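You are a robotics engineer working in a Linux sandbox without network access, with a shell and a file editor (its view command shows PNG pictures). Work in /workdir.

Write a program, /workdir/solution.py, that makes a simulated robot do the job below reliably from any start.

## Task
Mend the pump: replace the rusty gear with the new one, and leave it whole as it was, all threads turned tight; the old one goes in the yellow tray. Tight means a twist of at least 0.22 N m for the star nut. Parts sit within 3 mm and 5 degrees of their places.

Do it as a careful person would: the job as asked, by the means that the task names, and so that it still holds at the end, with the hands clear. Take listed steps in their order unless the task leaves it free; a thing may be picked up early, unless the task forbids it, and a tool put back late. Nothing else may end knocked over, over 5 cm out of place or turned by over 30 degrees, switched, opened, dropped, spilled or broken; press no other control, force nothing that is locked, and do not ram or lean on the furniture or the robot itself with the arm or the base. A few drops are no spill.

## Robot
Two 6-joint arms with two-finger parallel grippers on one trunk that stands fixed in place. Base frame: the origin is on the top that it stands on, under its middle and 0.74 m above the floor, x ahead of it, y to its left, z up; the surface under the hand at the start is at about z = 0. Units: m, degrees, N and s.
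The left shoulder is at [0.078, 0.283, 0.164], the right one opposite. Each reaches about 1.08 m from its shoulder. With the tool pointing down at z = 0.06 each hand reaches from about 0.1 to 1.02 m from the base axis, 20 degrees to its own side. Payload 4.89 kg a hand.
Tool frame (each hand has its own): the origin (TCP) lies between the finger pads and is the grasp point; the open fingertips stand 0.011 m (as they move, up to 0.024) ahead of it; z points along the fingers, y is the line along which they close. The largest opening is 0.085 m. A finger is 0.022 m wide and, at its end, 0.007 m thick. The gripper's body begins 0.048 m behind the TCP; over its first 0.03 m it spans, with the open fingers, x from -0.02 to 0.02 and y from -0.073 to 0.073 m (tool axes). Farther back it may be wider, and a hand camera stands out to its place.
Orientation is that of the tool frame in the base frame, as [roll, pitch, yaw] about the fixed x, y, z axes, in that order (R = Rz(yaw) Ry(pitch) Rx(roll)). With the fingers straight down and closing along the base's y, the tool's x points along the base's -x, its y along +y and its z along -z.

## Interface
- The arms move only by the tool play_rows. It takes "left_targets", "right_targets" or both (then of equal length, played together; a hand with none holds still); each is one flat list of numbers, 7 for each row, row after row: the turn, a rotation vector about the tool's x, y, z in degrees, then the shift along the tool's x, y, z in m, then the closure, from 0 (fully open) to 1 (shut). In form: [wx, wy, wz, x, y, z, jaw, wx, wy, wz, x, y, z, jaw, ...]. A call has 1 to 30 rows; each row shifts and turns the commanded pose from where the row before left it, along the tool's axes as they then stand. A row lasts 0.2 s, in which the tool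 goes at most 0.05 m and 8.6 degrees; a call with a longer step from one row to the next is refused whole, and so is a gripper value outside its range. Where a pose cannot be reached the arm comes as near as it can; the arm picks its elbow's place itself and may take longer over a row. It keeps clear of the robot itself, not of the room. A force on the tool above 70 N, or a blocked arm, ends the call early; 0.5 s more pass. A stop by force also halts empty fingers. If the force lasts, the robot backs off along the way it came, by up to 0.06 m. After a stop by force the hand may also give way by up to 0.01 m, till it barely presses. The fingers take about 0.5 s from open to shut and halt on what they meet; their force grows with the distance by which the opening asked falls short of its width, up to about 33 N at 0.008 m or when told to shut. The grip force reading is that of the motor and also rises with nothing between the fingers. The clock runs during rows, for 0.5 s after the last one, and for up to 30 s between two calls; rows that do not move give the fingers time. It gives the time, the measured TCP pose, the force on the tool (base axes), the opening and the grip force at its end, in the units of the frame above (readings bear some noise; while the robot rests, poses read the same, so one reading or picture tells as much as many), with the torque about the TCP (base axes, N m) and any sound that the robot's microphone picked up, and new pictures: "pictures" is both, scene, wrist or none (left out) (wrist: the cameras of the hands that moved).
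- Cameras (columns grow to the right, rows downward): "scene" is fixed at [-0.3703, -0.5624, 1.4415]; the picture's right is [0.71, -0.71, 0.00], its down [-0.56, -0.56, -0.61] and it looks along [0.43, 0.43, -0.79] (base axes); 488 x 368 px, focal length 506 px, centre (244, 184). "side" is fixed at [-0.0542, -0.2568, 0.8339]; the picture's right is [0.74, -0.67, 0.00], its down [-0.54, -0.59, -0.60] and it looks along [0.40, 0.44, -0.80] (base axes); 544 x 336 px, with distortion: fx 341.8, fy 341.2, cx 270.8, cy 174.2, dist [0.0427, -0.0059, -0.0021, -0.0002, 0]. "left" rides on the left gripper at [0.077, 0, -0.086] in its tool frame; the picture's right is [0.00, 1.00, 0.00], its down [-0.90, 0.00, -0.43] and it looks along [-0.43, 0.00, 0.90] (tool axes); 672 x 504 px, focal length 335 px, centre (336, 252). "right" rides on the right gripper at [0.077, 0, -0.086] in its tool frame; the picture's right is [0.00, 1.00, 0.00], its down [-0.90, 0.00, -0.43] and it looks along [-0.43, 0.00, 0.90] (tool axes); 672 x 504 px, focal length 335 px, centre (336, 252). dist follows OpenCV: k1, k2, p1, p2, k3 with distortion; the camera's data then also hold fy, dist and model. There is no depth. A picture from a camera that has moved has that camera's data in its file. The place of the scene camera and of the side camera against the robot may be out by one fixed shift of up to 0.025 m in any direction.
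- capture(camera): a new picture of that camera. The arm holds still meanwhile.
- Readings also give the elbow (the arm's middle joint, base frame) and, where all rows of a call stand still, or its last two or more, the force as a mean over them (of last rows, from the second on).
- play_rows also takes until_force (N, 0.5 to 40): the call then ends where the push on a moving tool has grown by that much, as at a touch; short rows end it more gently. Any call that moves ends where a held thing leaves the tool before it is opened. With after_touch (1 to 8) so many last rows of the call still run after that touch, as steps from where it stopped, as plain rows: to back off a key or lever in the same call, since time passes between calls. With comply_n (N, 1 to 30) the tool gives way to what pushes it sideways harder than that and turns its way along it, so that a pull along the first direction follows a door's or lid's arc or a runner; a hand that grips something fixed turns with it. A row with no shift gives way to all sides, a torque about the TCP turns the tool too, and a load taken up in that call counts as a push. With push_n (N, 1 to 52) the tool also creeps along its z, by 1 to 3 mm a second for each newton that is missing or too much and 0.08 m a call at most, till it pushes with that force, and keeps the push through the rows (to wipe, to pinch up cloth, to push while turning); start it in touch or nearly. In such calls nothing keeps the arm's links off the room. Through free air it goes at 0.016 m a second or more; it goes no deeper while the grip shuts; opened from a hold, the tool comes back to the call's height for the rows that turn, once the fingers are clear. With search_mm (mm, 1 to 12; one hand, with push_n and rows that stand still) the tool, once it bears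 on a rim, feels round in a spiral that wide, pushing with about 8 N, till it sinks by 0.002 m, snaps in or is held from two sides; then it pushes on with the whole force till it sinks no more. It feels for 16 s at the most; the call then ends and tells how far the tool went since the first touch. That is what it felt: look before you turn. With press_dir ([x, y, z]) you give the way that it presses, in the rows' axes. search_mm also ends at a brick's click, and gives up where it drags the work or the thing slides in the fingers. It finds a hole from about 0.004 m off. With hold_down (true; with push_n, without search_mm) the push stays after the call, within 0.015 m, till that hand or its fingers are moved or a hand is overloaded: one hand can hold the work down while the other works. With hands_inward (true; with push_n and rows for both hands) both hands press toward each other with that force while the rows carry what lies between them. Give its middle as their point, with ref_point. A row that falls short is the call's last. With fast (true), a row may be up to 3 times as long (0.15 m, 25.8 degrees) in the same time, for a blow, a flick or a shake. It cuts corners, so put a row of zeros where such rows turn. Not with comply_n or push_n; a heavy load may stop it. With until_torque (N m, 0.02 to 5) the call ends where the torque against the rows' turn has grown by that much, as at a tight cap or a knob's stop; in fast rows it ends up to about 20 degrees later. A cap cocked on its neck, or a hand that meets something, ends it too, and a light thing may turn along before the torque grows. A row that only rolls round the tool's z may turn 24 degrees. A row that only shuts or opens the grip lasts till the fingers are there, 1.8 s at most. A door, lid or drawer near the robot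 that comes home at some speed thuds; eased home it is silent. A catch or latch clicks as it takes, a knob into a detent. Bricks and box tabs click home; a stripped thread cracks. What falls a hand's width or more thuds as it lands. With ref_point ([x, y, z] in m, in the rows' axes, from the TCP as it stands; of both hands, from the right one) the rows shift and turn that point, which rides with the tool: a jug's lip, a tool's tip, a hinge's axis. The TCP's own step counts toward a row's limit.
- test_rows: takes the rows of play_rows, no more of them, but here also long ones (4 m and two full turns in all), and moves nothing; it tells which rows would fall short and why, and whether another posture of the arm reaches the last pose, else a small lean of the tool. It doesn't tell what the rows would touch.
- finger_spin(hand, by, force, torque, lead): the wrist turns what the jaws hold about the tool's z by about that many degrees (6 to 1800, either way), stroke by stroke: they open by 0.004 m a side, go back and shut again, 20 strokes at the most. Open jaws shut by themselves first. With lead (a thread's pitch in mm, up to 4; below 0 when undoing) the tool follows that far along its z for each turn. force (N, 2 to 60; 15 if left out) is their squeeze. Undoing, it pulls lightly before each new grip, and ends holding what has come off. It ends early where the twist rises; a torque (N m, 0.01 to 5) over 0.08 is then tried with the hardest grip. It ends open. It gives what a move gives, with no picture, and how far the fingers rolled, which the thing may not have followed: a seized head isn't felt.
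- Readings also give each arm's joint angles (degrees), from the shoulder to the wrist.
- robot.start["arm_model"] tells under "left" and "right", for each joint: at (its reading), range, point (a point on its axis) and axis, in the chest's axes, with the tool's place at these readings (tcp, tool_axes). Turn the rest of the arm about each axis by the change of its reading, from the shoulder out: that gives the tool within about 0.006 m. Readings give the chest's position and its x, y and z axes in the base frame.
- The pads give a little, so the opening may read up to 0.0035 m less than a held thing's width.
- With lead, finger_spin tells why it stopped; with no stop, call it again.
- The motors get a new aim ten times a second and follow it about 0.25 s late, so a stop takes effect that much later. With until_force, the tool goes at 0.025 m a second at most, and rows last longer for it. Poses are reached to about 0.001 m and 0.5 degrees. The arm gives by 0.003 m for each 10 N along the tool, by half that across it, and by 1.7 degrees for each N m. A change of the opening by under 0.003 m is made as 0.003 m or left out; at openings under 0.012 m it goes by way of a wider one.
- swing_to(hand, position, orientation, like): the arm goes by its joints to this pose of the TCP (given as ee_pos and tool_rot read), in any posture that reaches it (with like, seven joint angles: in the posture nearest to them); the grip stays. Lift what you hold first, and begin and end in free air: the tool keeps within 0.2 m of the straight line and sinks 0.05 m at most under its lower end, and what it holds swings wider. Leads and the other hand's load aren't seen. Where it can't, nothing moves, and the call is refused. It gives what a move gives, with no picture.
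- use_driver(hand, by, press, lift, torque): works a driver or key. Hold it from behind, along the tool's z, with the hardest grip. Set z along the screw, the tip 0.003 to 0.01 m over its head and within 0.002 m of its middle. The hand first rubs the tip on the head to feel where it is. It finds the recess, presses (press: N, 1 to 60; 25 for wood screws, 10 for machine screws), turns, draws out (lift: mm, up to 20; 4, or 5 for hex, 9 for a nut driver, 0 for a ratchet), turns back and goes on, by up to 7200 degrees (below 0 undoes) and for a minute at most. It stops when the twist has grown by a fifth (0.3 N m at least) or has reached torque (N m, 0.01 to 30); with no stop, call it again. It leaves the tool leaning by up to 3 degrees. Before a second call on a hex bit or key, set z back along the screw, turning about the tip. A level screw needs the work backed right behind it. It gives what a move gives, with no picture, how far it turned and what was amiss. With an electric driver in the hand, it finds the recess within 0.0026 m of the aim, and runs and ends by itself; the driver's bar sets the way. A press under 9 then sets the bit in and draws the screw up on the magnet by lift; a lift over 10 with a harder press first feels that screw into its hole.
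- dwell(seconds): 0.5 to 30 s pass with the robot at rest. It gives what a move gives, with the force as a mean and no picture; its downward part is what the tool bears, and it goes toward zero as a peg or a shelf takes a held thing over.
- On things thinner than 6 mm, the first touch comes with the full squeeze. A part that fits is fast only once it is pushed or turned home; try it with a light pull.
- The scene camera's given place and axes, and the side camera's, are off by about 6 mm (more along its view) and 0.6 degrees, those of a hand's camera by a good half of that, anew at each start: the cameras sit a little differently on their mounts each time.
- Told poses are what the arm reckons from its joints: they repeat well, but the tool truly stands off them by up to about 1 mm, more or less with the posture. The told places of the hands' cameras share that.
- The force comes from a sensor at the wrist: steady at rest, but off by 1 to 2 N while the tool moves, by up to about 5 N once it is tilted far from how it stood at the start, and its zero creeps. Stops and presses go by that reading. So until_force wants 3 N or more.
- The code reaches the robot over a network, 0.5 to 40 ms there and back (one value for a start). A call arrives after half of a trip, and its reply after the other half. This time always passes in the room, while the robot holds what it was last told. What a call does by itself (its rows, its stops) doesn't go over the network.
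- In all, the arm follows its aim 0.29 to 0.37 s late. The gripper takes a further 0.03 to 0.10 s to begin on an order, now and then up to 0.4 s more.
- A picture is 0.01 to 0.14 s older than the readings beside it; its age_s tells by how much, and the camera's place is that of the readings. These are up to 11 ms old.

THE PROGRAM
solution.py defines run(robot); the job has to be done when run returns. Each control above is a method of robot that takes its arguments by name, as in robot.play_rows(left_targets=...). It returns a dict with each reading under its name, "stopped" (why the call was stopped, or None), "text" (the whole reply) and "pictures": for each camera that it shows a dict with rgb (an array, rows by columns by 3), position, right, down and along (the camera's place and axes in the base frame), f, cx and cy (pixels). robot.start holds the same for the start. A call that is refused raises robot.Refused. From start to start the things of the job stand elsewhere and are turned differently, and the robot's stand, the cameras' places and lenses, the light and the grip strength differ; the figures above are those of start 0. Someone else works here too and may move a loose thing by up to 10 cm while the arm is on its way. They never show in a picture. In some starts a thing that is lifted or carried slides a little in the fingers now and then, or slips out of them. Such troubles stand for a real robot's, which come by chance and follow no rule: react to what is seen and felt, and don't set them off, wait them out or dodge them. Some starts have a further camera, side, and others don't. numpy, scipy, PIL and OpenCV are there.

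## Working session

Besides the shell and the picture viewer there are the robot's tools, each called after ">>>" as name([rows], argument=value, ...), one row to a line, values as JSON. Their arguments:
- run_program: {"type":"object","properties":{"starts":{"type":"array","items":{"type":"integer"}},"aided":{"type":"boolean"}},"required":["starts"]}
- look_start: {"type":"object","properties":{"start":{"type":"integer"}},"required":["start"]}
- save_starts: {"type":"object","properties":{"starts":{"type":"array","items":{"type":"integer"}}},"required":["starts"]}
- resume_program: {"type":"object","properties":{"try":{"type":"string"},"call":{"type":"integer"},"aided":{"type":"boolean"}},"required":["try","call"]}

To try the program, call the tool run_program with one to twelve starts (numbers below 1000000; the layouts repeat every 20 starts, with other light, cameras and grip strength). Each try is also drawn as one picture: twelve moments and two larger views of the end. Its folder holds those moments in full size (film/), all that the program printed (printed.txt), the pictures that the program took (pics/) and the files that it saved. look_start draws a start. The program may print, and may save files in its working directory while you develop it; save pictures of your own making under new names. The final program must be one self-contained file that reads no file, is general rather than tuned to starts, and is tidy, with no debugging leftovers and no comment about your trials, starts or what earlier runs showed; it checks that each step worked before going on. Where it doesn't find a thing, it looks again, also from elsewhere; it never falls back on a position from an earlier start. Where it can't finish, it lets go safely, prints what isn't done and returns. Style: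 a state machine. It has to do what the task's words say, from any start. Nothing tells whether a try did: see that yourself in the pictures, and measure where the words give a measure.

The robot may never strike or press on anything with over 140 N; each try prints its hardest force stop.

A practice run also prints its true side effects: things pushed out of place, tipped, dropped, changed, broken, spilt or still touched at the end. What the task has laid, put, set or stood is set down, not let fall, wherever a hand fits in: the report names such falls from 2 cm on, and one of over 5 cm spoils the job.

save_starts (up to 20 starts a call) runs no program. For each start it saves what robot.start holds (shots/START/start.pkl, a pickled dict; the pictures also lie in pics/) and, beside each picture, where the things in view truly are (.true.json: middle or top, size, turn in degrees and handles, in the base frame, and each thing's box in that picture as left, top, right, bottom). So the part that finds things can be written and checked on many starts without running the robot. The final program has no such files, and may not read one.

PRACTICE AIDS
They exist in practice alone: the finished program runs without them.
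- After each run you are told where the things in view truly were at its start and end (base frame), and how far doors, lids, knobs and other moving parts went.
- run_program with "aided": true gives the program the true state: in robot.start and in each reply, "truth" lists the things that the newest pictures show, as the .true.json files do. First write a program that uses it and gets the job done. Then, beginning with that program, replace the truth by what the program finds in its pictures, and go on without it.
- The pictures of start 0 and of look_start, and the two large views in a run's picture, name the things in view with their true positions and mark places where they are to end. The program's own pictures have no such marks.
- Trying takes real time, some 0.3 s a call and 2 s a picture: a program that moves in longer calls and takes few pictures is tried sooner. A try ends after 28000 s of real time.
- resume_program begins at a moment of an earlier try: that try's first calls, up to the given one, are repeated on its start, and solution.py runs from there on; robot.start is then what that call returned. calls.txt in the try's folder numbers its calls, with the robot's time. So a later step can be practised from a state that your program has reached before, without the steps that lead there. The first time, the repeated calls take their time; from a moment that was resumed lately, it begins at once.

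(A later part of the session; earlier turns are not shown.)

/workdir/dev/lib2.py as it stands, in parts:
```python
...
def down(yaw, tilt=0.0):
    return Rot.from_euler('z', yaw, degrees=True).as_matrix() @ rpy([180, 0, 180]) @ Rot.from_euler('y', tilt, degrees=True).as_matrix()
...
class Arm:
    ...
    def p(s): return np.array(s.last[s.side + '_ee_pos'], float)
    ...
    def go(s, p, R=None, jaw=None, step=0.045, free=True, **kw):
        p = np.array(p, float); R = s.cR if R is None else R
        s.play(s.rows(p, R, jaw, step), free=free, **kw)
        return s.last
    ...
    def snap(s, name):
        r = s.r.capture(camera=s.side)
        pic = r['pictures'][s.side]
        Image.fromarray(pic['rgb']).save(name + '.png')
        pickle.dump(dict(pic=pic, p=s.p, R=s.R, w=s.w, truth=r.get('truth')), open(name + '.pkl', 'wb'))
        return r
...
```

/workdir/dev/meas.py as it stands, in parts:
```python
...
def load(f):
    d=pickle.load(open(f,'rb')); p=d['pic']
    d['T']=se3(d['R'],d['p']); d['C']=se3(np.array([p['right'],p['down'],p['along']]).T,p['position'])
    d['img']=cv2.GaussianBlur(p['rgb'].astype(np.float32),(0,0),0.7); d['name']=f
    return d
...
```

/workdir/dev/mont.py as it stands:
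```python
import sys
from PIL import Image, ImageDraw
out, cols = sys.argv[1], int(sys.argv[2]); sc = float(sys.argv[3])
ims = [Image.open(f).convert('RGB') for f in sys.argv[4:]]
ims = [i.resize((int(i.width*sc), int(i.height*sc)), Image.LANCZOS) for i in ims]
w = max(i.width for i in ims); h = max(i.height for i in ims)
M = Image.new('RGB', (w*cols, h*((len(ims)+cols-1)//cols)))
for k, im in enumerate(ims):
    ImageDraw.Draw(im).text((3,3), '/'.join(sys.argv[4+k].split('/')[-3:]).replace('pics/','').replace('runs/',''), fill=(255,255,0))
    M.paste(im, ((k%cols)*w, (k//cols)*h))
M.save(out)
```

>>> resume_program(try="005_start0", call=19, aided=true)

```text
start 0: the program ran to its end; ended at 198 s after 52 calls; force stops 0; side effects: none; picture: runs/010_start0/film.png
truly, at the start (base frame, m): drive gear middle [0.245, 0.118, 0.063], turned -90.0 degrees; new gear middle [0.128, 0.132, 0.02], turned -24.0 degrees; bearing plate middle [0.245, 0.1, 0.055], turned -90.0 degrees; pump cover middle [0.245, 0.1, 0.069], turned -90.0 degrees; star nut middle [0.245, 0.151, 0.089], turned -90.0 degrees; star nut middle [0.245, 0.049, 0.089], turned -90.0 degrees; repair tool box lid middle [0.589, -0.33, 0.167], turned to -0.0 degrees (shut 0.0, open 105.0); leaflet middle [0.499, 0.195, 0.133], turned -95.0 degrees; repair tool box middle [0.59, -0.33, 0.062], turned -90.0 degrees; worn parts tray middle [0.272, -0.151, 0.013], turned 163.0 degrees
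truly, at the end (base frame, m): drive gear middle [0.245, 0.118, 0.063], turned -90.0 degrees; new gear middle [0.128, 0.132, 0.02], turned -24.0 degrees; bearing plate middle [0.245, 0.1, 0.055], turned -90.0 degrees; pump cover middle [0.245, 0.1, 0.069], turned -90.0 degrees; star nut middle [0.245, 0.151, 0.089], turned -90.0 degrees; star nut middle [0.245, 0.049, 0.089], turned 43.0 degrees; worn parts tray middle [0.272, -0.151, 0.013], turned 163.0 degrees; leaflet middle [0.499, 0.195, 0.133], turned -95.0 degrees
truly, parts that move: repair tool box lid turns from 0 (shut) to 105 (open) degrees: -0 at the start, -0 to -0 on the way, -0 at the end
8 -0.1  0.3] M [-0.24 -0.08  0.24] w 0.0357 33.5 
step p [0.2452 0.0491 0.11  ] e [ 0.  -0.1 -0.1] yaw [-179.9, 0.1, 9.3] F [ 0.6 -0.3  0.6] M [ 0.1  -0.25  0.24] w 0.0357 32.8 
step p [0.2452 0.0491 0.11  ] e [ 0.  -0.1 -0.1] yaw [180.0, 0.1, 6.4] F [ 0.3 -0.2  1. ] M [-0.16 -0.2   0.35] w 0.0357 32.8 
step p [0.2452 0.0491 0.11  ] e [ 0.  -0.1 -0.1] yaw [-180.0, 0.1, 3.5] F [ 0.6 -0.4  1.3] M [-0.12  0.17  0.38] w 0.0357 32.7 
step p [0.2452 0.0491 0.11  ] e [ 0.  -0.1 -0.1] yaw [-180.0, 0.0, 0.6] F [ 0.8 -0.2  1.2] M [ 0.06 -0.1   0.47] w 0.0357 32.7 
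step p [0.2452 0.0491 0.1099] e [ 0.  -0.1 -0.2] yaw [179.9, 0.0, -2.2] F [ 0.5 -0.3  1. ] M [ 0.09 -0.11  0.53] w 0.0357 32.9 
step p [0.2452 0.0491 0.1098] e [ 0.  -0.1 -0.3] yaw [179.9, 0.0, -5.1] F [ 0.4 -0.4  1.5] M [-0.26  0.14  0.57] w 0.0357 32.7 
step p [0.2452 0.0491 0.1097] e [ 0.  -0.1 -0.4] yaw [179.9, 0.1, -8.1] F [ 1.1 -0.4  1.3] M [ 0.35 -0.22  0.65] w 0.0359 32.7 
step p [0.2452 0.0491 0.1096] e [ 0.  -0.1 -0.5] yaw [179.8, 0.1, -11.1] F [ 0.7 -0.8  1.2] M [-0.37  0.45  0.67] w 0.0359 32.6 
step p [0.2452 0.049  0.1097] e [ 0.  -0.2 -0.4] yaw [179.9, 0.0, -14.2] F [ 0.7 -0.3 -0.1] M [-0.28  0.29  0.6 ] w 0.0359 33.0 
step p [0.2452 0.049  0.1098] e [ 0.  -0.2 -0.3] yaw [179.8, 0.0, -16.8] F [ 0.8 -0.4 -0.3] M [ 0.34 -0.25  0.79] w 0.0363 32.5 
step p [0.2451 0.0491 0.1098] e [-0.1 -0.1 -0.3] yaw [179.8, 0.1, -19.7] F [ 0.1 -0.  -0.2] M [ 0.23 -0.19  0.79] w 0.0367 33.1 
step p [0.245  0.0491 0.1099] e [-0.2 -0.1 -0.2] yaw [179.8, 0.1, -22.7] F [ 0.2 -0.2 -0.2] M [ 0.32 -0.25  0.69] w 0.0376 32.3 
step p [0.2448 0.0492 0.11  ] e [-0.4  0.  -0.1] yaw [179.8, 0.1, -25.9] F [ 0.5 -0.3 -0.1] M [0.09 0.04 0.8 ] w 0.0384 32.4 
step p [0.2447 0.0492 0.1101] e [-0.5  0.   0. ] yaw [179.9, 0.1, -29.0] F [ 0.4 -0.  -0.8] M [ 0.2  -0.14  0.66] w 0.0393 32.9 
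step p [0.2447 0.0493 0.1101] e [-0.5  0.1  0. ] yaw [179.9, 0.1, -32.2] F [ 0.6 -0.3 -0.7] M [-0.15  0.32  0.58] w 0.0397 32.0 
step p [0.2445 0.049  0.1102] e [-0.7 -0.2  0.1] yaw [179.9, 0.1, -35.0] F [ 0.8 -0.5 -0.3] M [ 0.36 -0.13  0.52] w 0.0399 33.0 
step p [0.245  0.0488 0.1106] e [-0.2 -0.4  0.5] yaw [179.9, 0.1, -38.3] F [ 1.2 -0.6 -0.1] M [ 0.24 -0.17  0.45] w 0.0403 32.8 
[([0.245, 0.151, 0.089], -90.0, 0), ([0.245, 0.049, 0.089], 43.0, 0)]
open p [0.245  0.049  0.1106] e [-0.2 -0.2  0.5] yaw [179.9, 0.1, -39.1] F [ 0.4 -0.4 -0.5] M [-0.03  0.   -0.01] w 0.0491 0.1 
[([0.245, 0.151, 0.089], -90.0, 0), ([0.245, 0.049, 0.089], 43.0, 0)]
```

```bash
cd /workdir; head -48 runs/010_start0/printed.txt | cut -c1-420
```

```text
start p [0.2449 0.0489 0.1518] e [0. 0. 0.] yaw [-179.9, 0.1, 29.9] F [ 0.1  0.  -1. ] M [ 0.    0.03 -0.04] w 0.0357 32.9 
[([0.245, 0.151, 0.089], -90.0, 0), ([0.245, 0.049, 0.128], 90.0, 0)]
touch p [0.2449 0.0488 0.1201] e [-0.1  0.   0. ] yaw [-179.8, 0.1, 29.9] F [-0.1 -0.6  0.4] M [ 0.11  0.04 -0.01] w 0.0357 32.0 
[([0.245, 0.151, 0.089], -90.0, 0), ([0.245, 0.049, 0.097], 90.0, 0)]
pressed p [0.2449 0.0488 0.1201] e [-0.1 -0.2  1.5] yaw [-179.9, 0.2, 29.9] F [-2.6 -3.7  3.2] M [ 0.09 -0.02 -0.02] w 0.0357 32.7 
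yaw -150.10008726272625
stroke 0 p [0.2448 0.049  0.1197] e [-0.2 -0.   1.7] yaw [-179.8, 0.0, -150.0] F [-1.  -1.4  4.9] M [0.05 0.07 0.03] w 0.0357 32.7 
[([0.245, 0.151, 0.089], -90.0, 0), ([0.245, 0.049, 0.096], -90.0, 0)]
stroke 1 p [0.2446 0.0488 0.1174] e [-0.4 -0.2  0. ] yaw [180.0, 0.1, -150.1] F [-0.4 -0.2 -0.3] M [0.   0.03 0.02] w 0.0357 32.8 
[([0.245, 0.151, 0.089], -90.0, 0), ([0.245, 0.049, 0.095], 90.0, 0)]
stroke 2 p [0.2444 0.0488 0.1167] e [-0.6 -0.2 -0. ] yaw [-179.9, -0.1, -150.2] F [-2.6 -2.7  0.9] M [0.01 0.04 0.02] w 0.0357 33.0 
[([0.245, 0.151, 0.089], -90.0, 0), ([0.245, 0.049, 0.095], -90.0, 0)]
stroke 3 p [0.2443 0.0485 0.1158] e [-0.7 -0.5 -0.3] yaw [179.9, -0.1, -150.3] F [-2.1 -2.5  0.1] M [0.02 0.02 0.02] w 0.0357 32.7 
stroke 4 p [0.2443 0.0486 0.115 ] e [-0.7 -0.4 -0.5] yaw [-180.0, -0.2, -150.1] F [-2.2 -2.1  0.8] M [-0.02  0.02  0.  ] w 0.0357 32.4 
stroke 5 p [0.2444 0.0486 0.1141] e [-0.6 -0.4 -0.8] yaw [179.8, -0.2, -150.3] F [-1.3 -2.4  0.3] M [-0.01  0.07  0.02] w 0.0357 32.4 
stroke 6 p [0.2442 0.0485 0.1131] e [-0.8 -0.5 -1.1] yaw [-179.9, -0.1, -150.0] F [-2.6 -2.3  0.1] M [-0.01  0.    0.01] w 0.0357 32.8 
stroke 7 p [0.2442 0.0486 0.1126] e [-0.8 -0.4 -1. ] yaw [179.9, -0.1, -150.2] F [-2.  -2.8  0.5] M [ 0.06 -0.03  0.  ] w 0.0357 32.5 
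stroke 8 p [0.2446 0.0488 0.1118] e [-0.4 -0.2 -1.2] yaw [-180.0, -0.1, -150.2] F [-2.3 -3.   0.7] M [ 0.04 -0.01  0.01] w 0.0357 32.6 
stroke 9 p [0.2447 0.0488 0.1111] e [-0.3 -0.2 -1.3] yaw [179.9, 0.0, -150.1] F [-2.2 -2.4  0.4] M [-0.03  0.02  0.02] w 0.0357 32.3 
stroke 10 p [0.2446 0.0489 0.1106] e [-0.4 -0.1 -1.1] yaw [180.0, 0.1, -150.2] F [-2.5 -2.3  0.4] M [-0.02  0.05  0.01] w 0.0357 32.9 
[([0.245, 0.151, 0.089], -90.0, 0), ([0.245, 0.049, 0.09], -90.0, 0)]
grip p [0.2452 0.0492 0.1104] e [ 0.2  0.2 -1.3] yaw [179.9, 0.2, 30.0] F [ 0.6 -0.2  0. ] M [ 0.01  0.07 -0.01] w 0.0357 32.9 
stroke 0 p [0.2445 0.0487 0.1097] e [-0.5 -0.3 -1.4] yaw [179.9, 0.1, -149.8] F [-2.5 -3.   0.4] M [0.02 0.05 0.04] w 0.0357 32.3 
grip p [0.2452 0.0492 0.1101] e [ 0.2  0.2 -1. ] yaw [-179.9, 0.1, 29.9] F [ 0.3 -0.  -0.2] M [ 0.01  0.03 -0.01] w 0.0357 32.8 
  stopped: stopped in row 3 (right hand): the torque grew by the amount asked; the commanded pose is now the measured one
stroke 1 p [0.2452 0.0492 0.1101] e [0. 0. 0.] yaw [-179.9, 0.1, 26.4] F [-0.1 -0.2 -0.1] M [ 0.03  0.   -0.11] w 0.0357 32.3 
853
left_grasp_force: 0.0
left_joint angles: [-7.5, -15.8, 0.0, 101.0, 85.3, 90.1, -7.6]
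left_elbow: [-0.0541, 0.3982, 0.5729]
right_ee_pos: [0.2452, 0.0492, 0.1101]
right_tool_rot: [-179.9, 0.1, 26.4]
right_wrist_force: [-0.1, -0.2, -0.1]
right_moment: [0.03, 0.0, -0.11]
right_gripper_width: 0.0357
right_grasp_force: 32.3
right_joint angles: [53.0, 9.4, 0.0, 116.7, 126.1, 89.9, -153.4]
right_elbow: [0.096, -0.3599, 0.5832]
right joints allow a turn about the tool's z of: [320.0, -20.0]
chest position: [0.0, 0.0, 0.164]
chest axes: [[1.0, 0.0, 0.0], [0.0, 1.0, 0.0], [0.0, 0.0, 1.0]]
stopped in row 3 (right hand): the torque grew by the amount asked; the commanded pose is now the measured one
[([0.245, 0.151, 0.089], -90.0, 0), ([0.245, 0.049, 0.089], 86.0, 0)]
step p [0.2452 0.0492 0.1101] e [0. 0. 0.] yaw [-179.9, 0.1, 23.9] F [ 0.4 -0.  -0.6] M [0.02 0.03 0.11] w 0.0357 33.2 
step p [0.2452 0.0492 0.1101] e [0. 0. 0.] yaw [-179.9, 0.1, 20.9] F [ 0.4  0.  -0.2] M [-0.05  0.05  0.1 ] w 0.0357 32.9 
step p [0.2452 0.0491 0.1101] e [ 0.  -0.1  0. ] yaw [-179.9, 0.1, 18.1] F [0.2 0.  0. ] M [-0.02 -0.01  0.16] w 0.0357 33.1 
step p [0.2452 0.0491 0.11  ] e [ 0.  -0.1 -0.1] yaw [-179.9, 0.1, 15.3] F [ 0.6 -0.2  0. ] M [0.04 0.09 0.18] w 0.0357 32.5 
step p [0.2452 0.0491 0.11  ] e [ 0.  -0.1 -0.1] yaw [-179.9, 0.1, 12.4] F [ 0.8 -0.1  0.3] M [-0.24 -0.08  0.24] w 0.0357 33.5 
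```

```bash
cd /workdir; python3 dev/mont.py v/m.png 4 0.8 $(for i in 0 1 2 3 4 5 6 7 8 9 10 11; do ls shots/$i/pics/*scene.png; done); cat runs/008_start0/printed.txt | cut -c1-200 | head -40; python3 - <<'EOF'
import pickle
d=pickle.load(open('/workdir/shots/0/start.pkl','rb'))
print(d.keys()); print(d['arm_model']['left']); print({k:v for k,v in d['pictures']['right'].items() if k!='rgb'})
EOF
```

```text
gripped p [0.3416 0.0322 0.0335] e [0.6 1.2 8.3] yaw [-180.0, 0.6, -89.7] F [-1.2 -0.7 18. ] M [-0.01  0.1  -0.03] w 0.0 23.1 
  stopped: stopped in row 3 (right hand): the held thing left the tool; the commanded pose is now the measured one
lifted p [0.3401 0.0311 0.0734] e [0. 0. 0.] yaw [179.8, 0.2, -89.7] F [ 0.1  0.5 -0.2] M [-0.07  0.02 -0.03] w 0.0 25.2 
gripped p [0.3504 0.0994 0.0217] e [0.3 0.3 0.6] yaw [179.9, 0.0, -89.2] F [-0.3 -0.2  0.4] M [ 0.32 -0.02 -0.05] w 0.058 32.6 
lifted p [0.3497 0.0989 0.1599] e [-0.3 -0.1 -0.1] yaw [179.9, 0.0, -89.2] F [ 0.2  0.  -6.3] M [ 0.02  0.03 -0.02] w 0.058 33.2 
TRY 0 0 0 start [-0.2  0. ] end [0.3 0.6] bottom z 49.9 [-179.9, 0.0, -90.1] [ 0.3  0.1 -5.3] [([0.245, 0.1, 0.055], -90.0, 0)]
TRY 1.2 0 0 start [1.4 0. ] end [0.7 0.3] bottom z 49.8 [-179.9, 0.0, -90.0] [-0.8 -0.3 -5.8] [([0.246, 0.1, 0.055], -90.0, 0)]
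TRY 2 0 0 start [2.  0.1] end [1.9 0.2] bottom z 86.4 [-179.9, 0.0, -90.1] [ 0.2 -0.3 -5.6] [([0.247, 0.1, 0.091], -90.0, 0)]
TRY 0 1.2 0 start [0.5 1.5] end [0. 1.] bottom z 68.7 [-179.9, 0.4, -90.1] [ 0.5  0.1 -5.4] [([0.245, 0.101, 0.074], -90.0, 1)]
TRY 0 2 0 start [0.  2.3] end [0.1 1.4] bottom z 50.0 [179.9, 0.0, -89.8] [ 0.5 -0.8 -5.3] [([0.245, 0.101, 0.055], -90.0, 0)]
TRY 0 0 1.5 start [-0.4  0.1] end [-0.3  0.2] bottom z 85.9 [179.9, -0.1, -88.6] [ 1.   0.1 -5.1] [([0.245, 0.099, 0.091], -89.0, 0)]
TRY 0 0 3 start [-0.1 -0.1] end [-0.6  0.1] bottom z 86.3 [179.9, -0.1, -87.0] [ 0.2 -0.1 -5.8] [([0.245, 0.099, 0.091], -87.0, 0)]
TRY 0 0 0 start [-0.2  0.2] end [0.1 0.3] bottom z 49.9 [179.9, -0.1, -89.7] [ 0.3 -0.1 -5.1] [([0.245, 0.1, 0.055], -90.0, 0)]
in p [0.2449 0.1    0.0714] e [-0.  0. -0.] yaw [179.9, -0.1, -89.7] F [-0.4  0.  -5.6] M [-0.01 -0.07 -0.01] w 0.058 32.9 
[([0.245, 0.099, 0.055], -90.0, 0)]
gripped p [0.1634 0.0201 0.0244] e [0.3 0.1 1.4] yaw [-179.5, 0.1, -91.1] F [-0.  -1.3  3.3] M [ 0.16 -0.11  0.  ] w 0.058 32.3 
  stopped: stopped in row 7 (right hand): the held thing left the tool; the commanded pose is now the measured one
lifted p [0.1631 0.0197 0.1444] e [0. 0. 0.] yaw [-179.7, 0.0, -91.1] F [ 0.   0.  -0.7] M [-0.01 -0.02 -0.02] w 0.0 20.5 
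gripped p [0.1498 0.0244 0.0228] e [-0.2  0.2 -0.1] yaw [-179.8, 0.1, -81.0] F [ 0.2 -0.8  0.6] M [ 0.19 -0.09  0.03] w 0.058 32.7 
lifted p [0.1497 0.0239 0.1602] e [-0.2 -0.1  0.2] yaw [179.9, -0.1, -81.0] F [ 0.2 -0.5 -3.8] M [ 0.08  0.02 -0.02] w 0.058 32.9 
in p [0.2452 0.1006 0.0828] e [ 0.3  0.6 -0. ] yaw [-179.9, -0.1, -89.9] F [ 0.4 -0.4 -2. ] M [ 0.09  0.01 -0.01] w 0.058 32.5 
bottom 0.06
[([0.245, 0.1, 0.069], -90.0, 0)] [([0.142, -0.13, 0.011], -30.0, 0), ([0.129, -0.072, 0.011], -4.0, 0)]
gripped p [ 0.1417 -0.1297  0.0339] e [-0.3  0.2  0.2] yaw [-179.9, 0.0, -89.8] F [ 0.  -0.2  0.6] M [ 0.04  0.01 -0.02] w 0.0357 32.8 
lifted p [ 0.1416 -0.1298  0.1595] e [-0.3  0.2 -0.4] yaw [-179.9, 0.0, -89.8] F [ 0.1  0.  -0.9] M [ 0.02  0.   -0.04] w 0.0357 32.8 
on p [0.2445 0.0487 0.1194] e [-0.5 -0.3  0. ] yaw [-180.0, 0.2, 29.8] F [0.3 0.1 0.5] M [-0.04  0.06  0.  ] w 0.0357 32.6 
bottom 0.0855 [([0.245, 0.049, 0.097], 90.0, 0), ([0.129, -0.072, 0.011], -4.0, 0)]
dict_keys(['stopped', 'text', 'clock', 'left_ee_pos', 'left_tool_rot', 'left_wrist_force', 'left_moment', 'left_gripper_width', 'left_grasp_force', 'left_joint angles', 'left_elbow', 'right_ee_pos', 'right_tool_rot', 'right_wrist_force', 'right_moment', 'right_gripper_width', 'right_grasp_force', 'right_joint angles', 'right_elbow', 'chest position', 'chest axes', 'pictures', 'arm_model'])
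{'at': [-7.49, -15.82, 0.0, 101.02, 85.26, 90.06, -7.56], 'range': [[-170.0, 170.0], [-95.0, 112.0], [0.0, 0.0], [2.0, 164.0], [-66.0, 273.0], [-170.0, 170.0], [-175.0, 175.0]], 'point': [[0.06, 0.42, 0.0], [0.078, 0.2832, 0.0], [0.078, 0.2832, 0.0], [-0.0539, 0.398, 0.4089], [0.3333, 0.4489, 0.4417], [0.3499, 0.323, 0.4417], [0.4491, 0.3361, 0.3418]], 'axis': [[0.0, 0.0, -1.0], [-0.1303, 0.9915, 0.0], [0.0, 0.0, 0.0], [-0.1303, 0.9915, 0.0], [0.1303, -0.9915, 0.0], [0.9915, 0.1303, 0.0011], [-0.0009, -0.0012, 1.0]], 'slides': [False, False, False, False, False, False, False], 'tcp': [0.4493, 0.3363, 0.1998], 'tool_axes': [[-1.0, 0.0012, -0.0009], [0.0012, 1.0, 0.0012], [0.0009, 0.0012, -1.0]]}
{'position': array([ 0.4811, -0.0511,  0.3996]), 'right': array([-4.e-04,  1.e+00, -1.e-04]), 'down': array([9.031e-01, 4.000e-04, 4.295e-01]), 'along': array([ 4.295e-01,  2.000e-04, -9.031e-01]), 'f': 335.3, 'cx': 336.0, 'cy': 252.0, 'age_s': 0.037}
```

View /workdir/v/m.png

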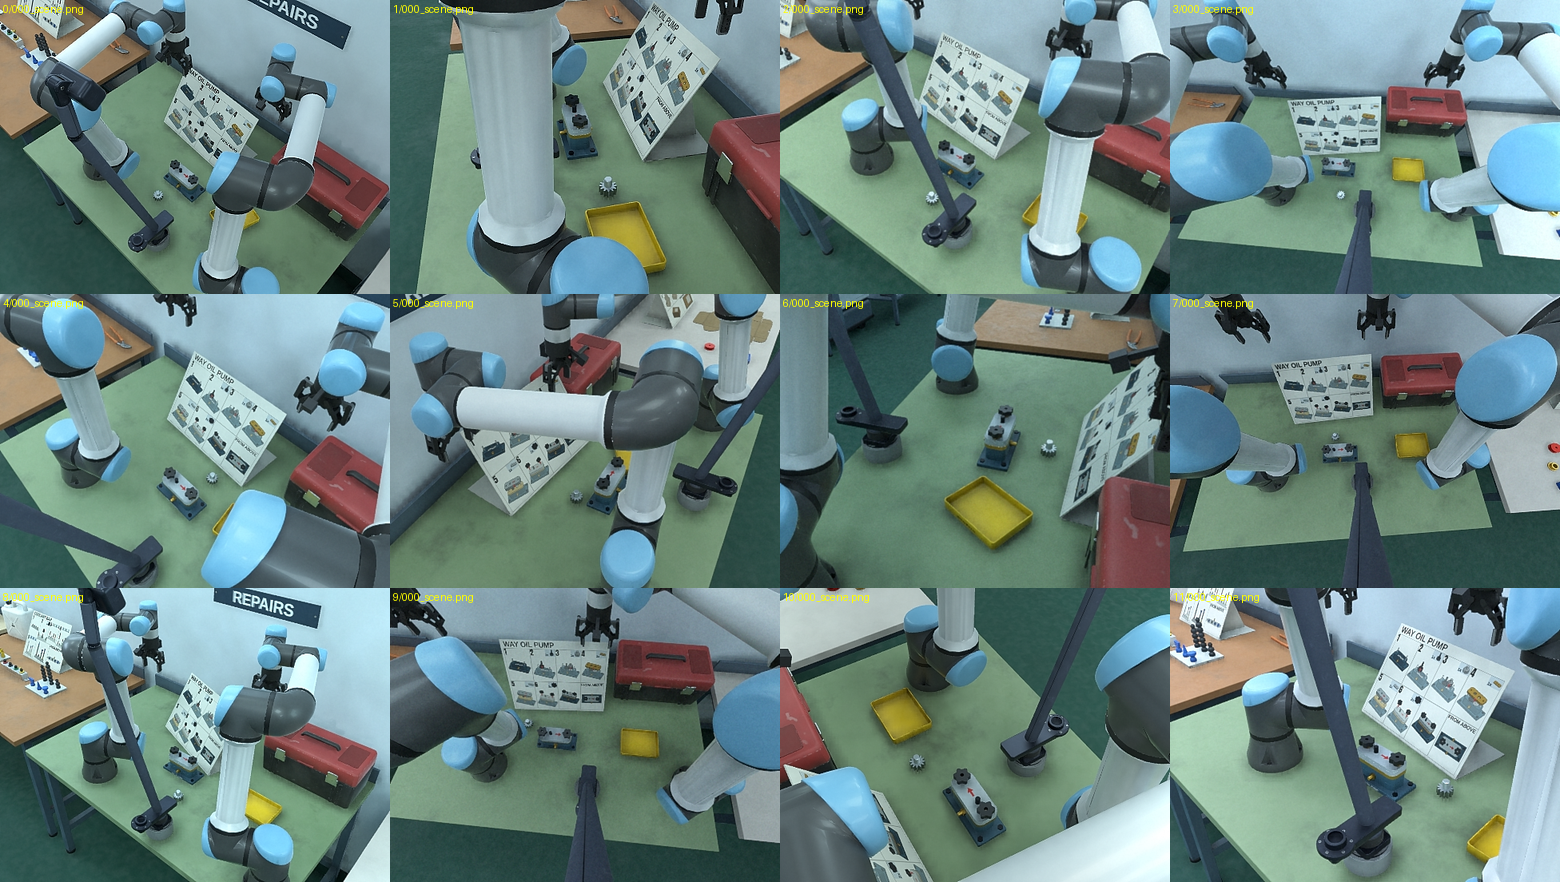

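```bash
cd /workdir; python3 - <<'EOF'
import pickle,glob,json
for i in range(20):
    if i==15: continue
    d=pickle.load(open(f'shots/{i}/start.pkl','rb'))
    th={}
    for f in glob.glob(f'shots/{i}/pics/*.true.json'):
        for t in json.load(open(f))['things']: th[t['name']]=t
    g=lambda n:(th[n]['centre'][:2],th[n].get('yaw')) if n in th else None
    print(i,d['left_ee_pos'],d['right_ee_pos'],d['right_tool_rot'][2],'pump',g('pump cover')[0],'gear',g('new gear'),'tray',g('worn parts tray'),'leaf',g('leaflet'))
print(d['arm_model']['right'])
EOF
cat dev/lib2.py > solution.py; cat >> solution.py <<'EOF'
def view(target, dist, yaw, tilt):
    R = down(yaw, tilt)
    along = R @ np.array([-0.43, 0, 0.903])
    cam = np.array(target) - dist * along
    return cam - R @ np.array([0.077, 0, -0.086]), R
def run(robot):
    t0=time.time()
    a = Arm(robot, 'right'); l = Arm(robot,'left')
    l.go([*l.p[:2],0.48]); l.go([0.4,0.7,0.5],down(45)); l.go([0.02,0.92,0.5],down(100)); print('left',l.last['left_joint angles'],l.p)
    a.last=l.last; a.go([*a.p[:2],0.42])
    th={}
    for k,(x,y) in enumerate([(0.27,-0.14),(0.24,0.05),(0.22,0.26)]):
        a.go(*view([x,y,0],0.52,90,25.5)); r=a.snap('o%d'%k); print(a.p,a.last['right_joint angles'])
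        for t in r['truth']: th[t['name']]=t
    c=np.array(th['pump cover']['centre']); c[2]=0.078
    a.go(*view(c,0.42,150,25.5)); a.snap('o3')
    a.go(*view(c,0.24,90,25.5)); a.snap('a0')
    a.go(*view(c,0.22,180,12)); a.snap('a1')
    a.go(*view(c,0.22,30,12)); a.snap('a2')
    a.go([*c[:2],0.15],down(90)); a.snap('a3')
    a.go([*c[:2],0.30],down(90))
    def test(p,yaw):
        rows=a.rows(np.array([p[0],p[1],0.30]),down(yaw),step=1,turn=300)
        R=down(yaw); rows.append([0,0,0,0,0,0.30-p[2],0])
        r=robot.test_rows(right_targets=[float(v) for x in rows for v in x])
        return r
    g=th['new gear']['centre']; t=th['worn parts tray']['centre']
    for yaw in (0,45,90,135,180):
        r=test([g[0],g[1],0.047],yaw); print('gear',g,yaw,{k:v for k,v in r.items() if k!='pictures'})
    for yaw in (0,45,90,135,180):
        r=test([t[0],t[1],0.05],yaw); print('tray',t,yaw,r['text'])
    a.go(*view([g[0],g[1],0.02],0.36,90,25.5)); a.snap('g0')
    print('real',time.time()-t0)
EOF
```

```text
0 [0.4494, 0.3363, 0.364] [0.5587, -0.0508, 0.3133] 180.0 pump [0.245, 0.1] gear ([0.128, 0.132], -24.0) tray ([0.272, -0.151], 163.0) leaf ([0.499, 0.195], -95.0)
1 [0.4058, 0.4642, 0.3268] [0.3879, 0.0006, 0.3578] -180.0 pump [0.145, 0.15] gear ([0.175, -0.064], 48.0) tray None leaf ([0.388, 0.226], -91.0)
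2 [0.4335, 0.5501, 0.3519] [0.561, -0.0117, 0.3056] 180.0 pump [0.195, 0.15] gear ([0.05, 0.134], 25.0) tray None leaf ([0.436, 0.271], -98.0)
3 [0.4411, 0.431, 0.3075] [0.5129, -0.282, 0.3076] 180.0 pump [0.195, 0.15] gear ([0.059, 0.118], -6.0) tray ([0.215, -0.21], -90.0) leaf ([0.379, 0.161], -82.0)
4 [0.5839, 0.4684, 0.3651] [0.5501, -0.1091, 0.3353] -180.0 pump [0.245, 0.1] gear ([0.368, 0.074], -41.0) tray ([0.301, -0.129], -82.0) leaf ([0.525, 0.19], -92.0)
5 [0.5473, 0.3858, 0.3037] [0.4747, 0.0001, 0.2955] 180.0 pump [0.245, 0.1] gear ([0.324, 0.175], -46.0) tray ([0.24, -0.089], -53.0) leaf ([0.535, 0.106], -97.0)
6 [0.65, 0.4568, 0.3161] [0.5952, -0.1319, 0.2839] -180.0 pump [0.295, 0.1] gear ([0.421, 0.122], -130.0) tray ([0.325, -0.129], -32.0) leaf ([0.585, 0.107], -93.0)
7 [0.501, 0.3627, 0.3534] [0.5534, -0.0895, 0.3092] 180.0 pump [0.145, 0.1] gear ([0.237, 0.123], -62.0) tray None leaf ([0.436, 0.135], -86.0)
8 [0.4881, 0.5165, 0.3084] [0.5578, -0.0672, 0.3257] 179.9 pump [0.295, 0.15] gear ([0.163, 0.058], -17.0) tray ([0.315, -0.21], -90.0) leaf ([0.506, 0.219], -110.0)
9 [0.4074, 0.5607, 0.3428] [0.4744, 0.0156, 0.2885] -180.0 pump [0.195, 0.15] gear ([0.261, 0.291], -74.0) tray ([0.215, -0.21], -90.0) leaf ([0.444, 0.171], -86.0)
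10 [0.5732, 0.2346, 0.3616] [0.5142, -0.2264, 0.3009] -180.0 pump [0.195, 0.05] gear ([0.25, -0.141], -119.0) tray ([0.215, -0.31], -90.0) leaf ([0.457, 0.101], -89.0)
11 [0.3971, 0.5319, 0.3145] [0.3847, 0.0539, 0.3579] -180.0 pump [0.195, 0.15] gear ([0.269, 0.005], -179.0) tray None leaf ([0.455, 0.206], -100.0)
12 [0.4194, 0.4931, 0.3329] [0.4744, 0.0037, 0.327] -180.0 pump [0.195, 0.15] gear ([0.272, 0.131], -124.0) tray None leaf ([0.455, 0.195], -98.0)
13 [0.4696, 0.307, 0.2773] [0.5493, -0.113, 0.2829] -180.0 pump [0.245, 0.1] gear ([0.144, 0.037], 105.0) tray ([0.265, -0.26], -90.0) leaf ([0.522, 0.175], -91.0)
14 [0.5328, 0.384, 0.3118] [0.5561, -0.0714, 0.2951] -179.9 pump [0.245, 0.1] gear ([0.093, -0.044], 167.0) tray ([0.283, -0.158], 76.0) leaf ([0.483, 0.118], -89.0)
16 [0.4501, 0.5455, 0.3679] [0.3872, 0.0301, 0.3454] -180.0 pump [0.195, 0.15] gear ([0.265, -0.014], 123.0) tray None leaf ([0.457, 0.265], -82.0)
17 [0.3719, 0.5015, 0.2814] [0.3857, 0.0471, 0.3757] 180.0 pump [0.145, 0.15] gear ([-0.009, -0.097], -178.0) tray None leaf ([0.403, 0.238], -76.0)
18 [0.5338, 0.3509, 0.3602] [0.5494, -0.1151, 0.2982] -179.9 pump [0.245, 0.1] gear ([0.21, 0.214], 141.0) tray ([0.265, -0.26], -90.0) leaf ([0.509, 0.238], -91.0)
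19 [0.555, 0.4078, 0.3775] [0.5565, -0.0727, 0.2794] -180.0 pump [0.245, 0.1] gear ([0.144, 0.004], -122.0) tray ([0.265, -0.26], -90.0) leaf ([0.43, 0.169], -82.0)
{'at': [22.2, 13.98, 0.0, 84.1, 98.09, 90.01, 22.2], 'range': [[-170.0, 170.0], [-95.0, 112.0], [0.0, 0.0], [2.0, 164.0], [-66.0, 273.0], [-170.0, 170.0], [-175.0, 175.0]], 'point': [[0.06, -0.42, 0.0], [0.0079, -0.2922, 0.0], [0.0079, -0.2922, 0.0], [0.1524, -0.3747, 0.4125], [0.5117, -0.2281, 0.3574], [0.4637, -0.1105, 0.3574], [0.5564, -0.0727, 0.2574]], 'axis': [[0.0, 0.0, 1.0], [-0.3778, 0.9259, 0.0], [0.0, 0.0, 0.0], [-0.3778, 0.9259, 0.0], [0.3778, -0.9259, 0.0], [-0.9259, -0.3778, -0.0003], [0.0003, -0.0001, -1.0]], 'slides': [False, False, False, False, False, False, False], 'tcp': [0.5564, -0.0727, 0.1154], 'tool_axes': [[-1.0, 0.0001, -0.0003], [0.0001, 1.0, -0.0001], [0.0003, -0.0001, -1.0]]}
```

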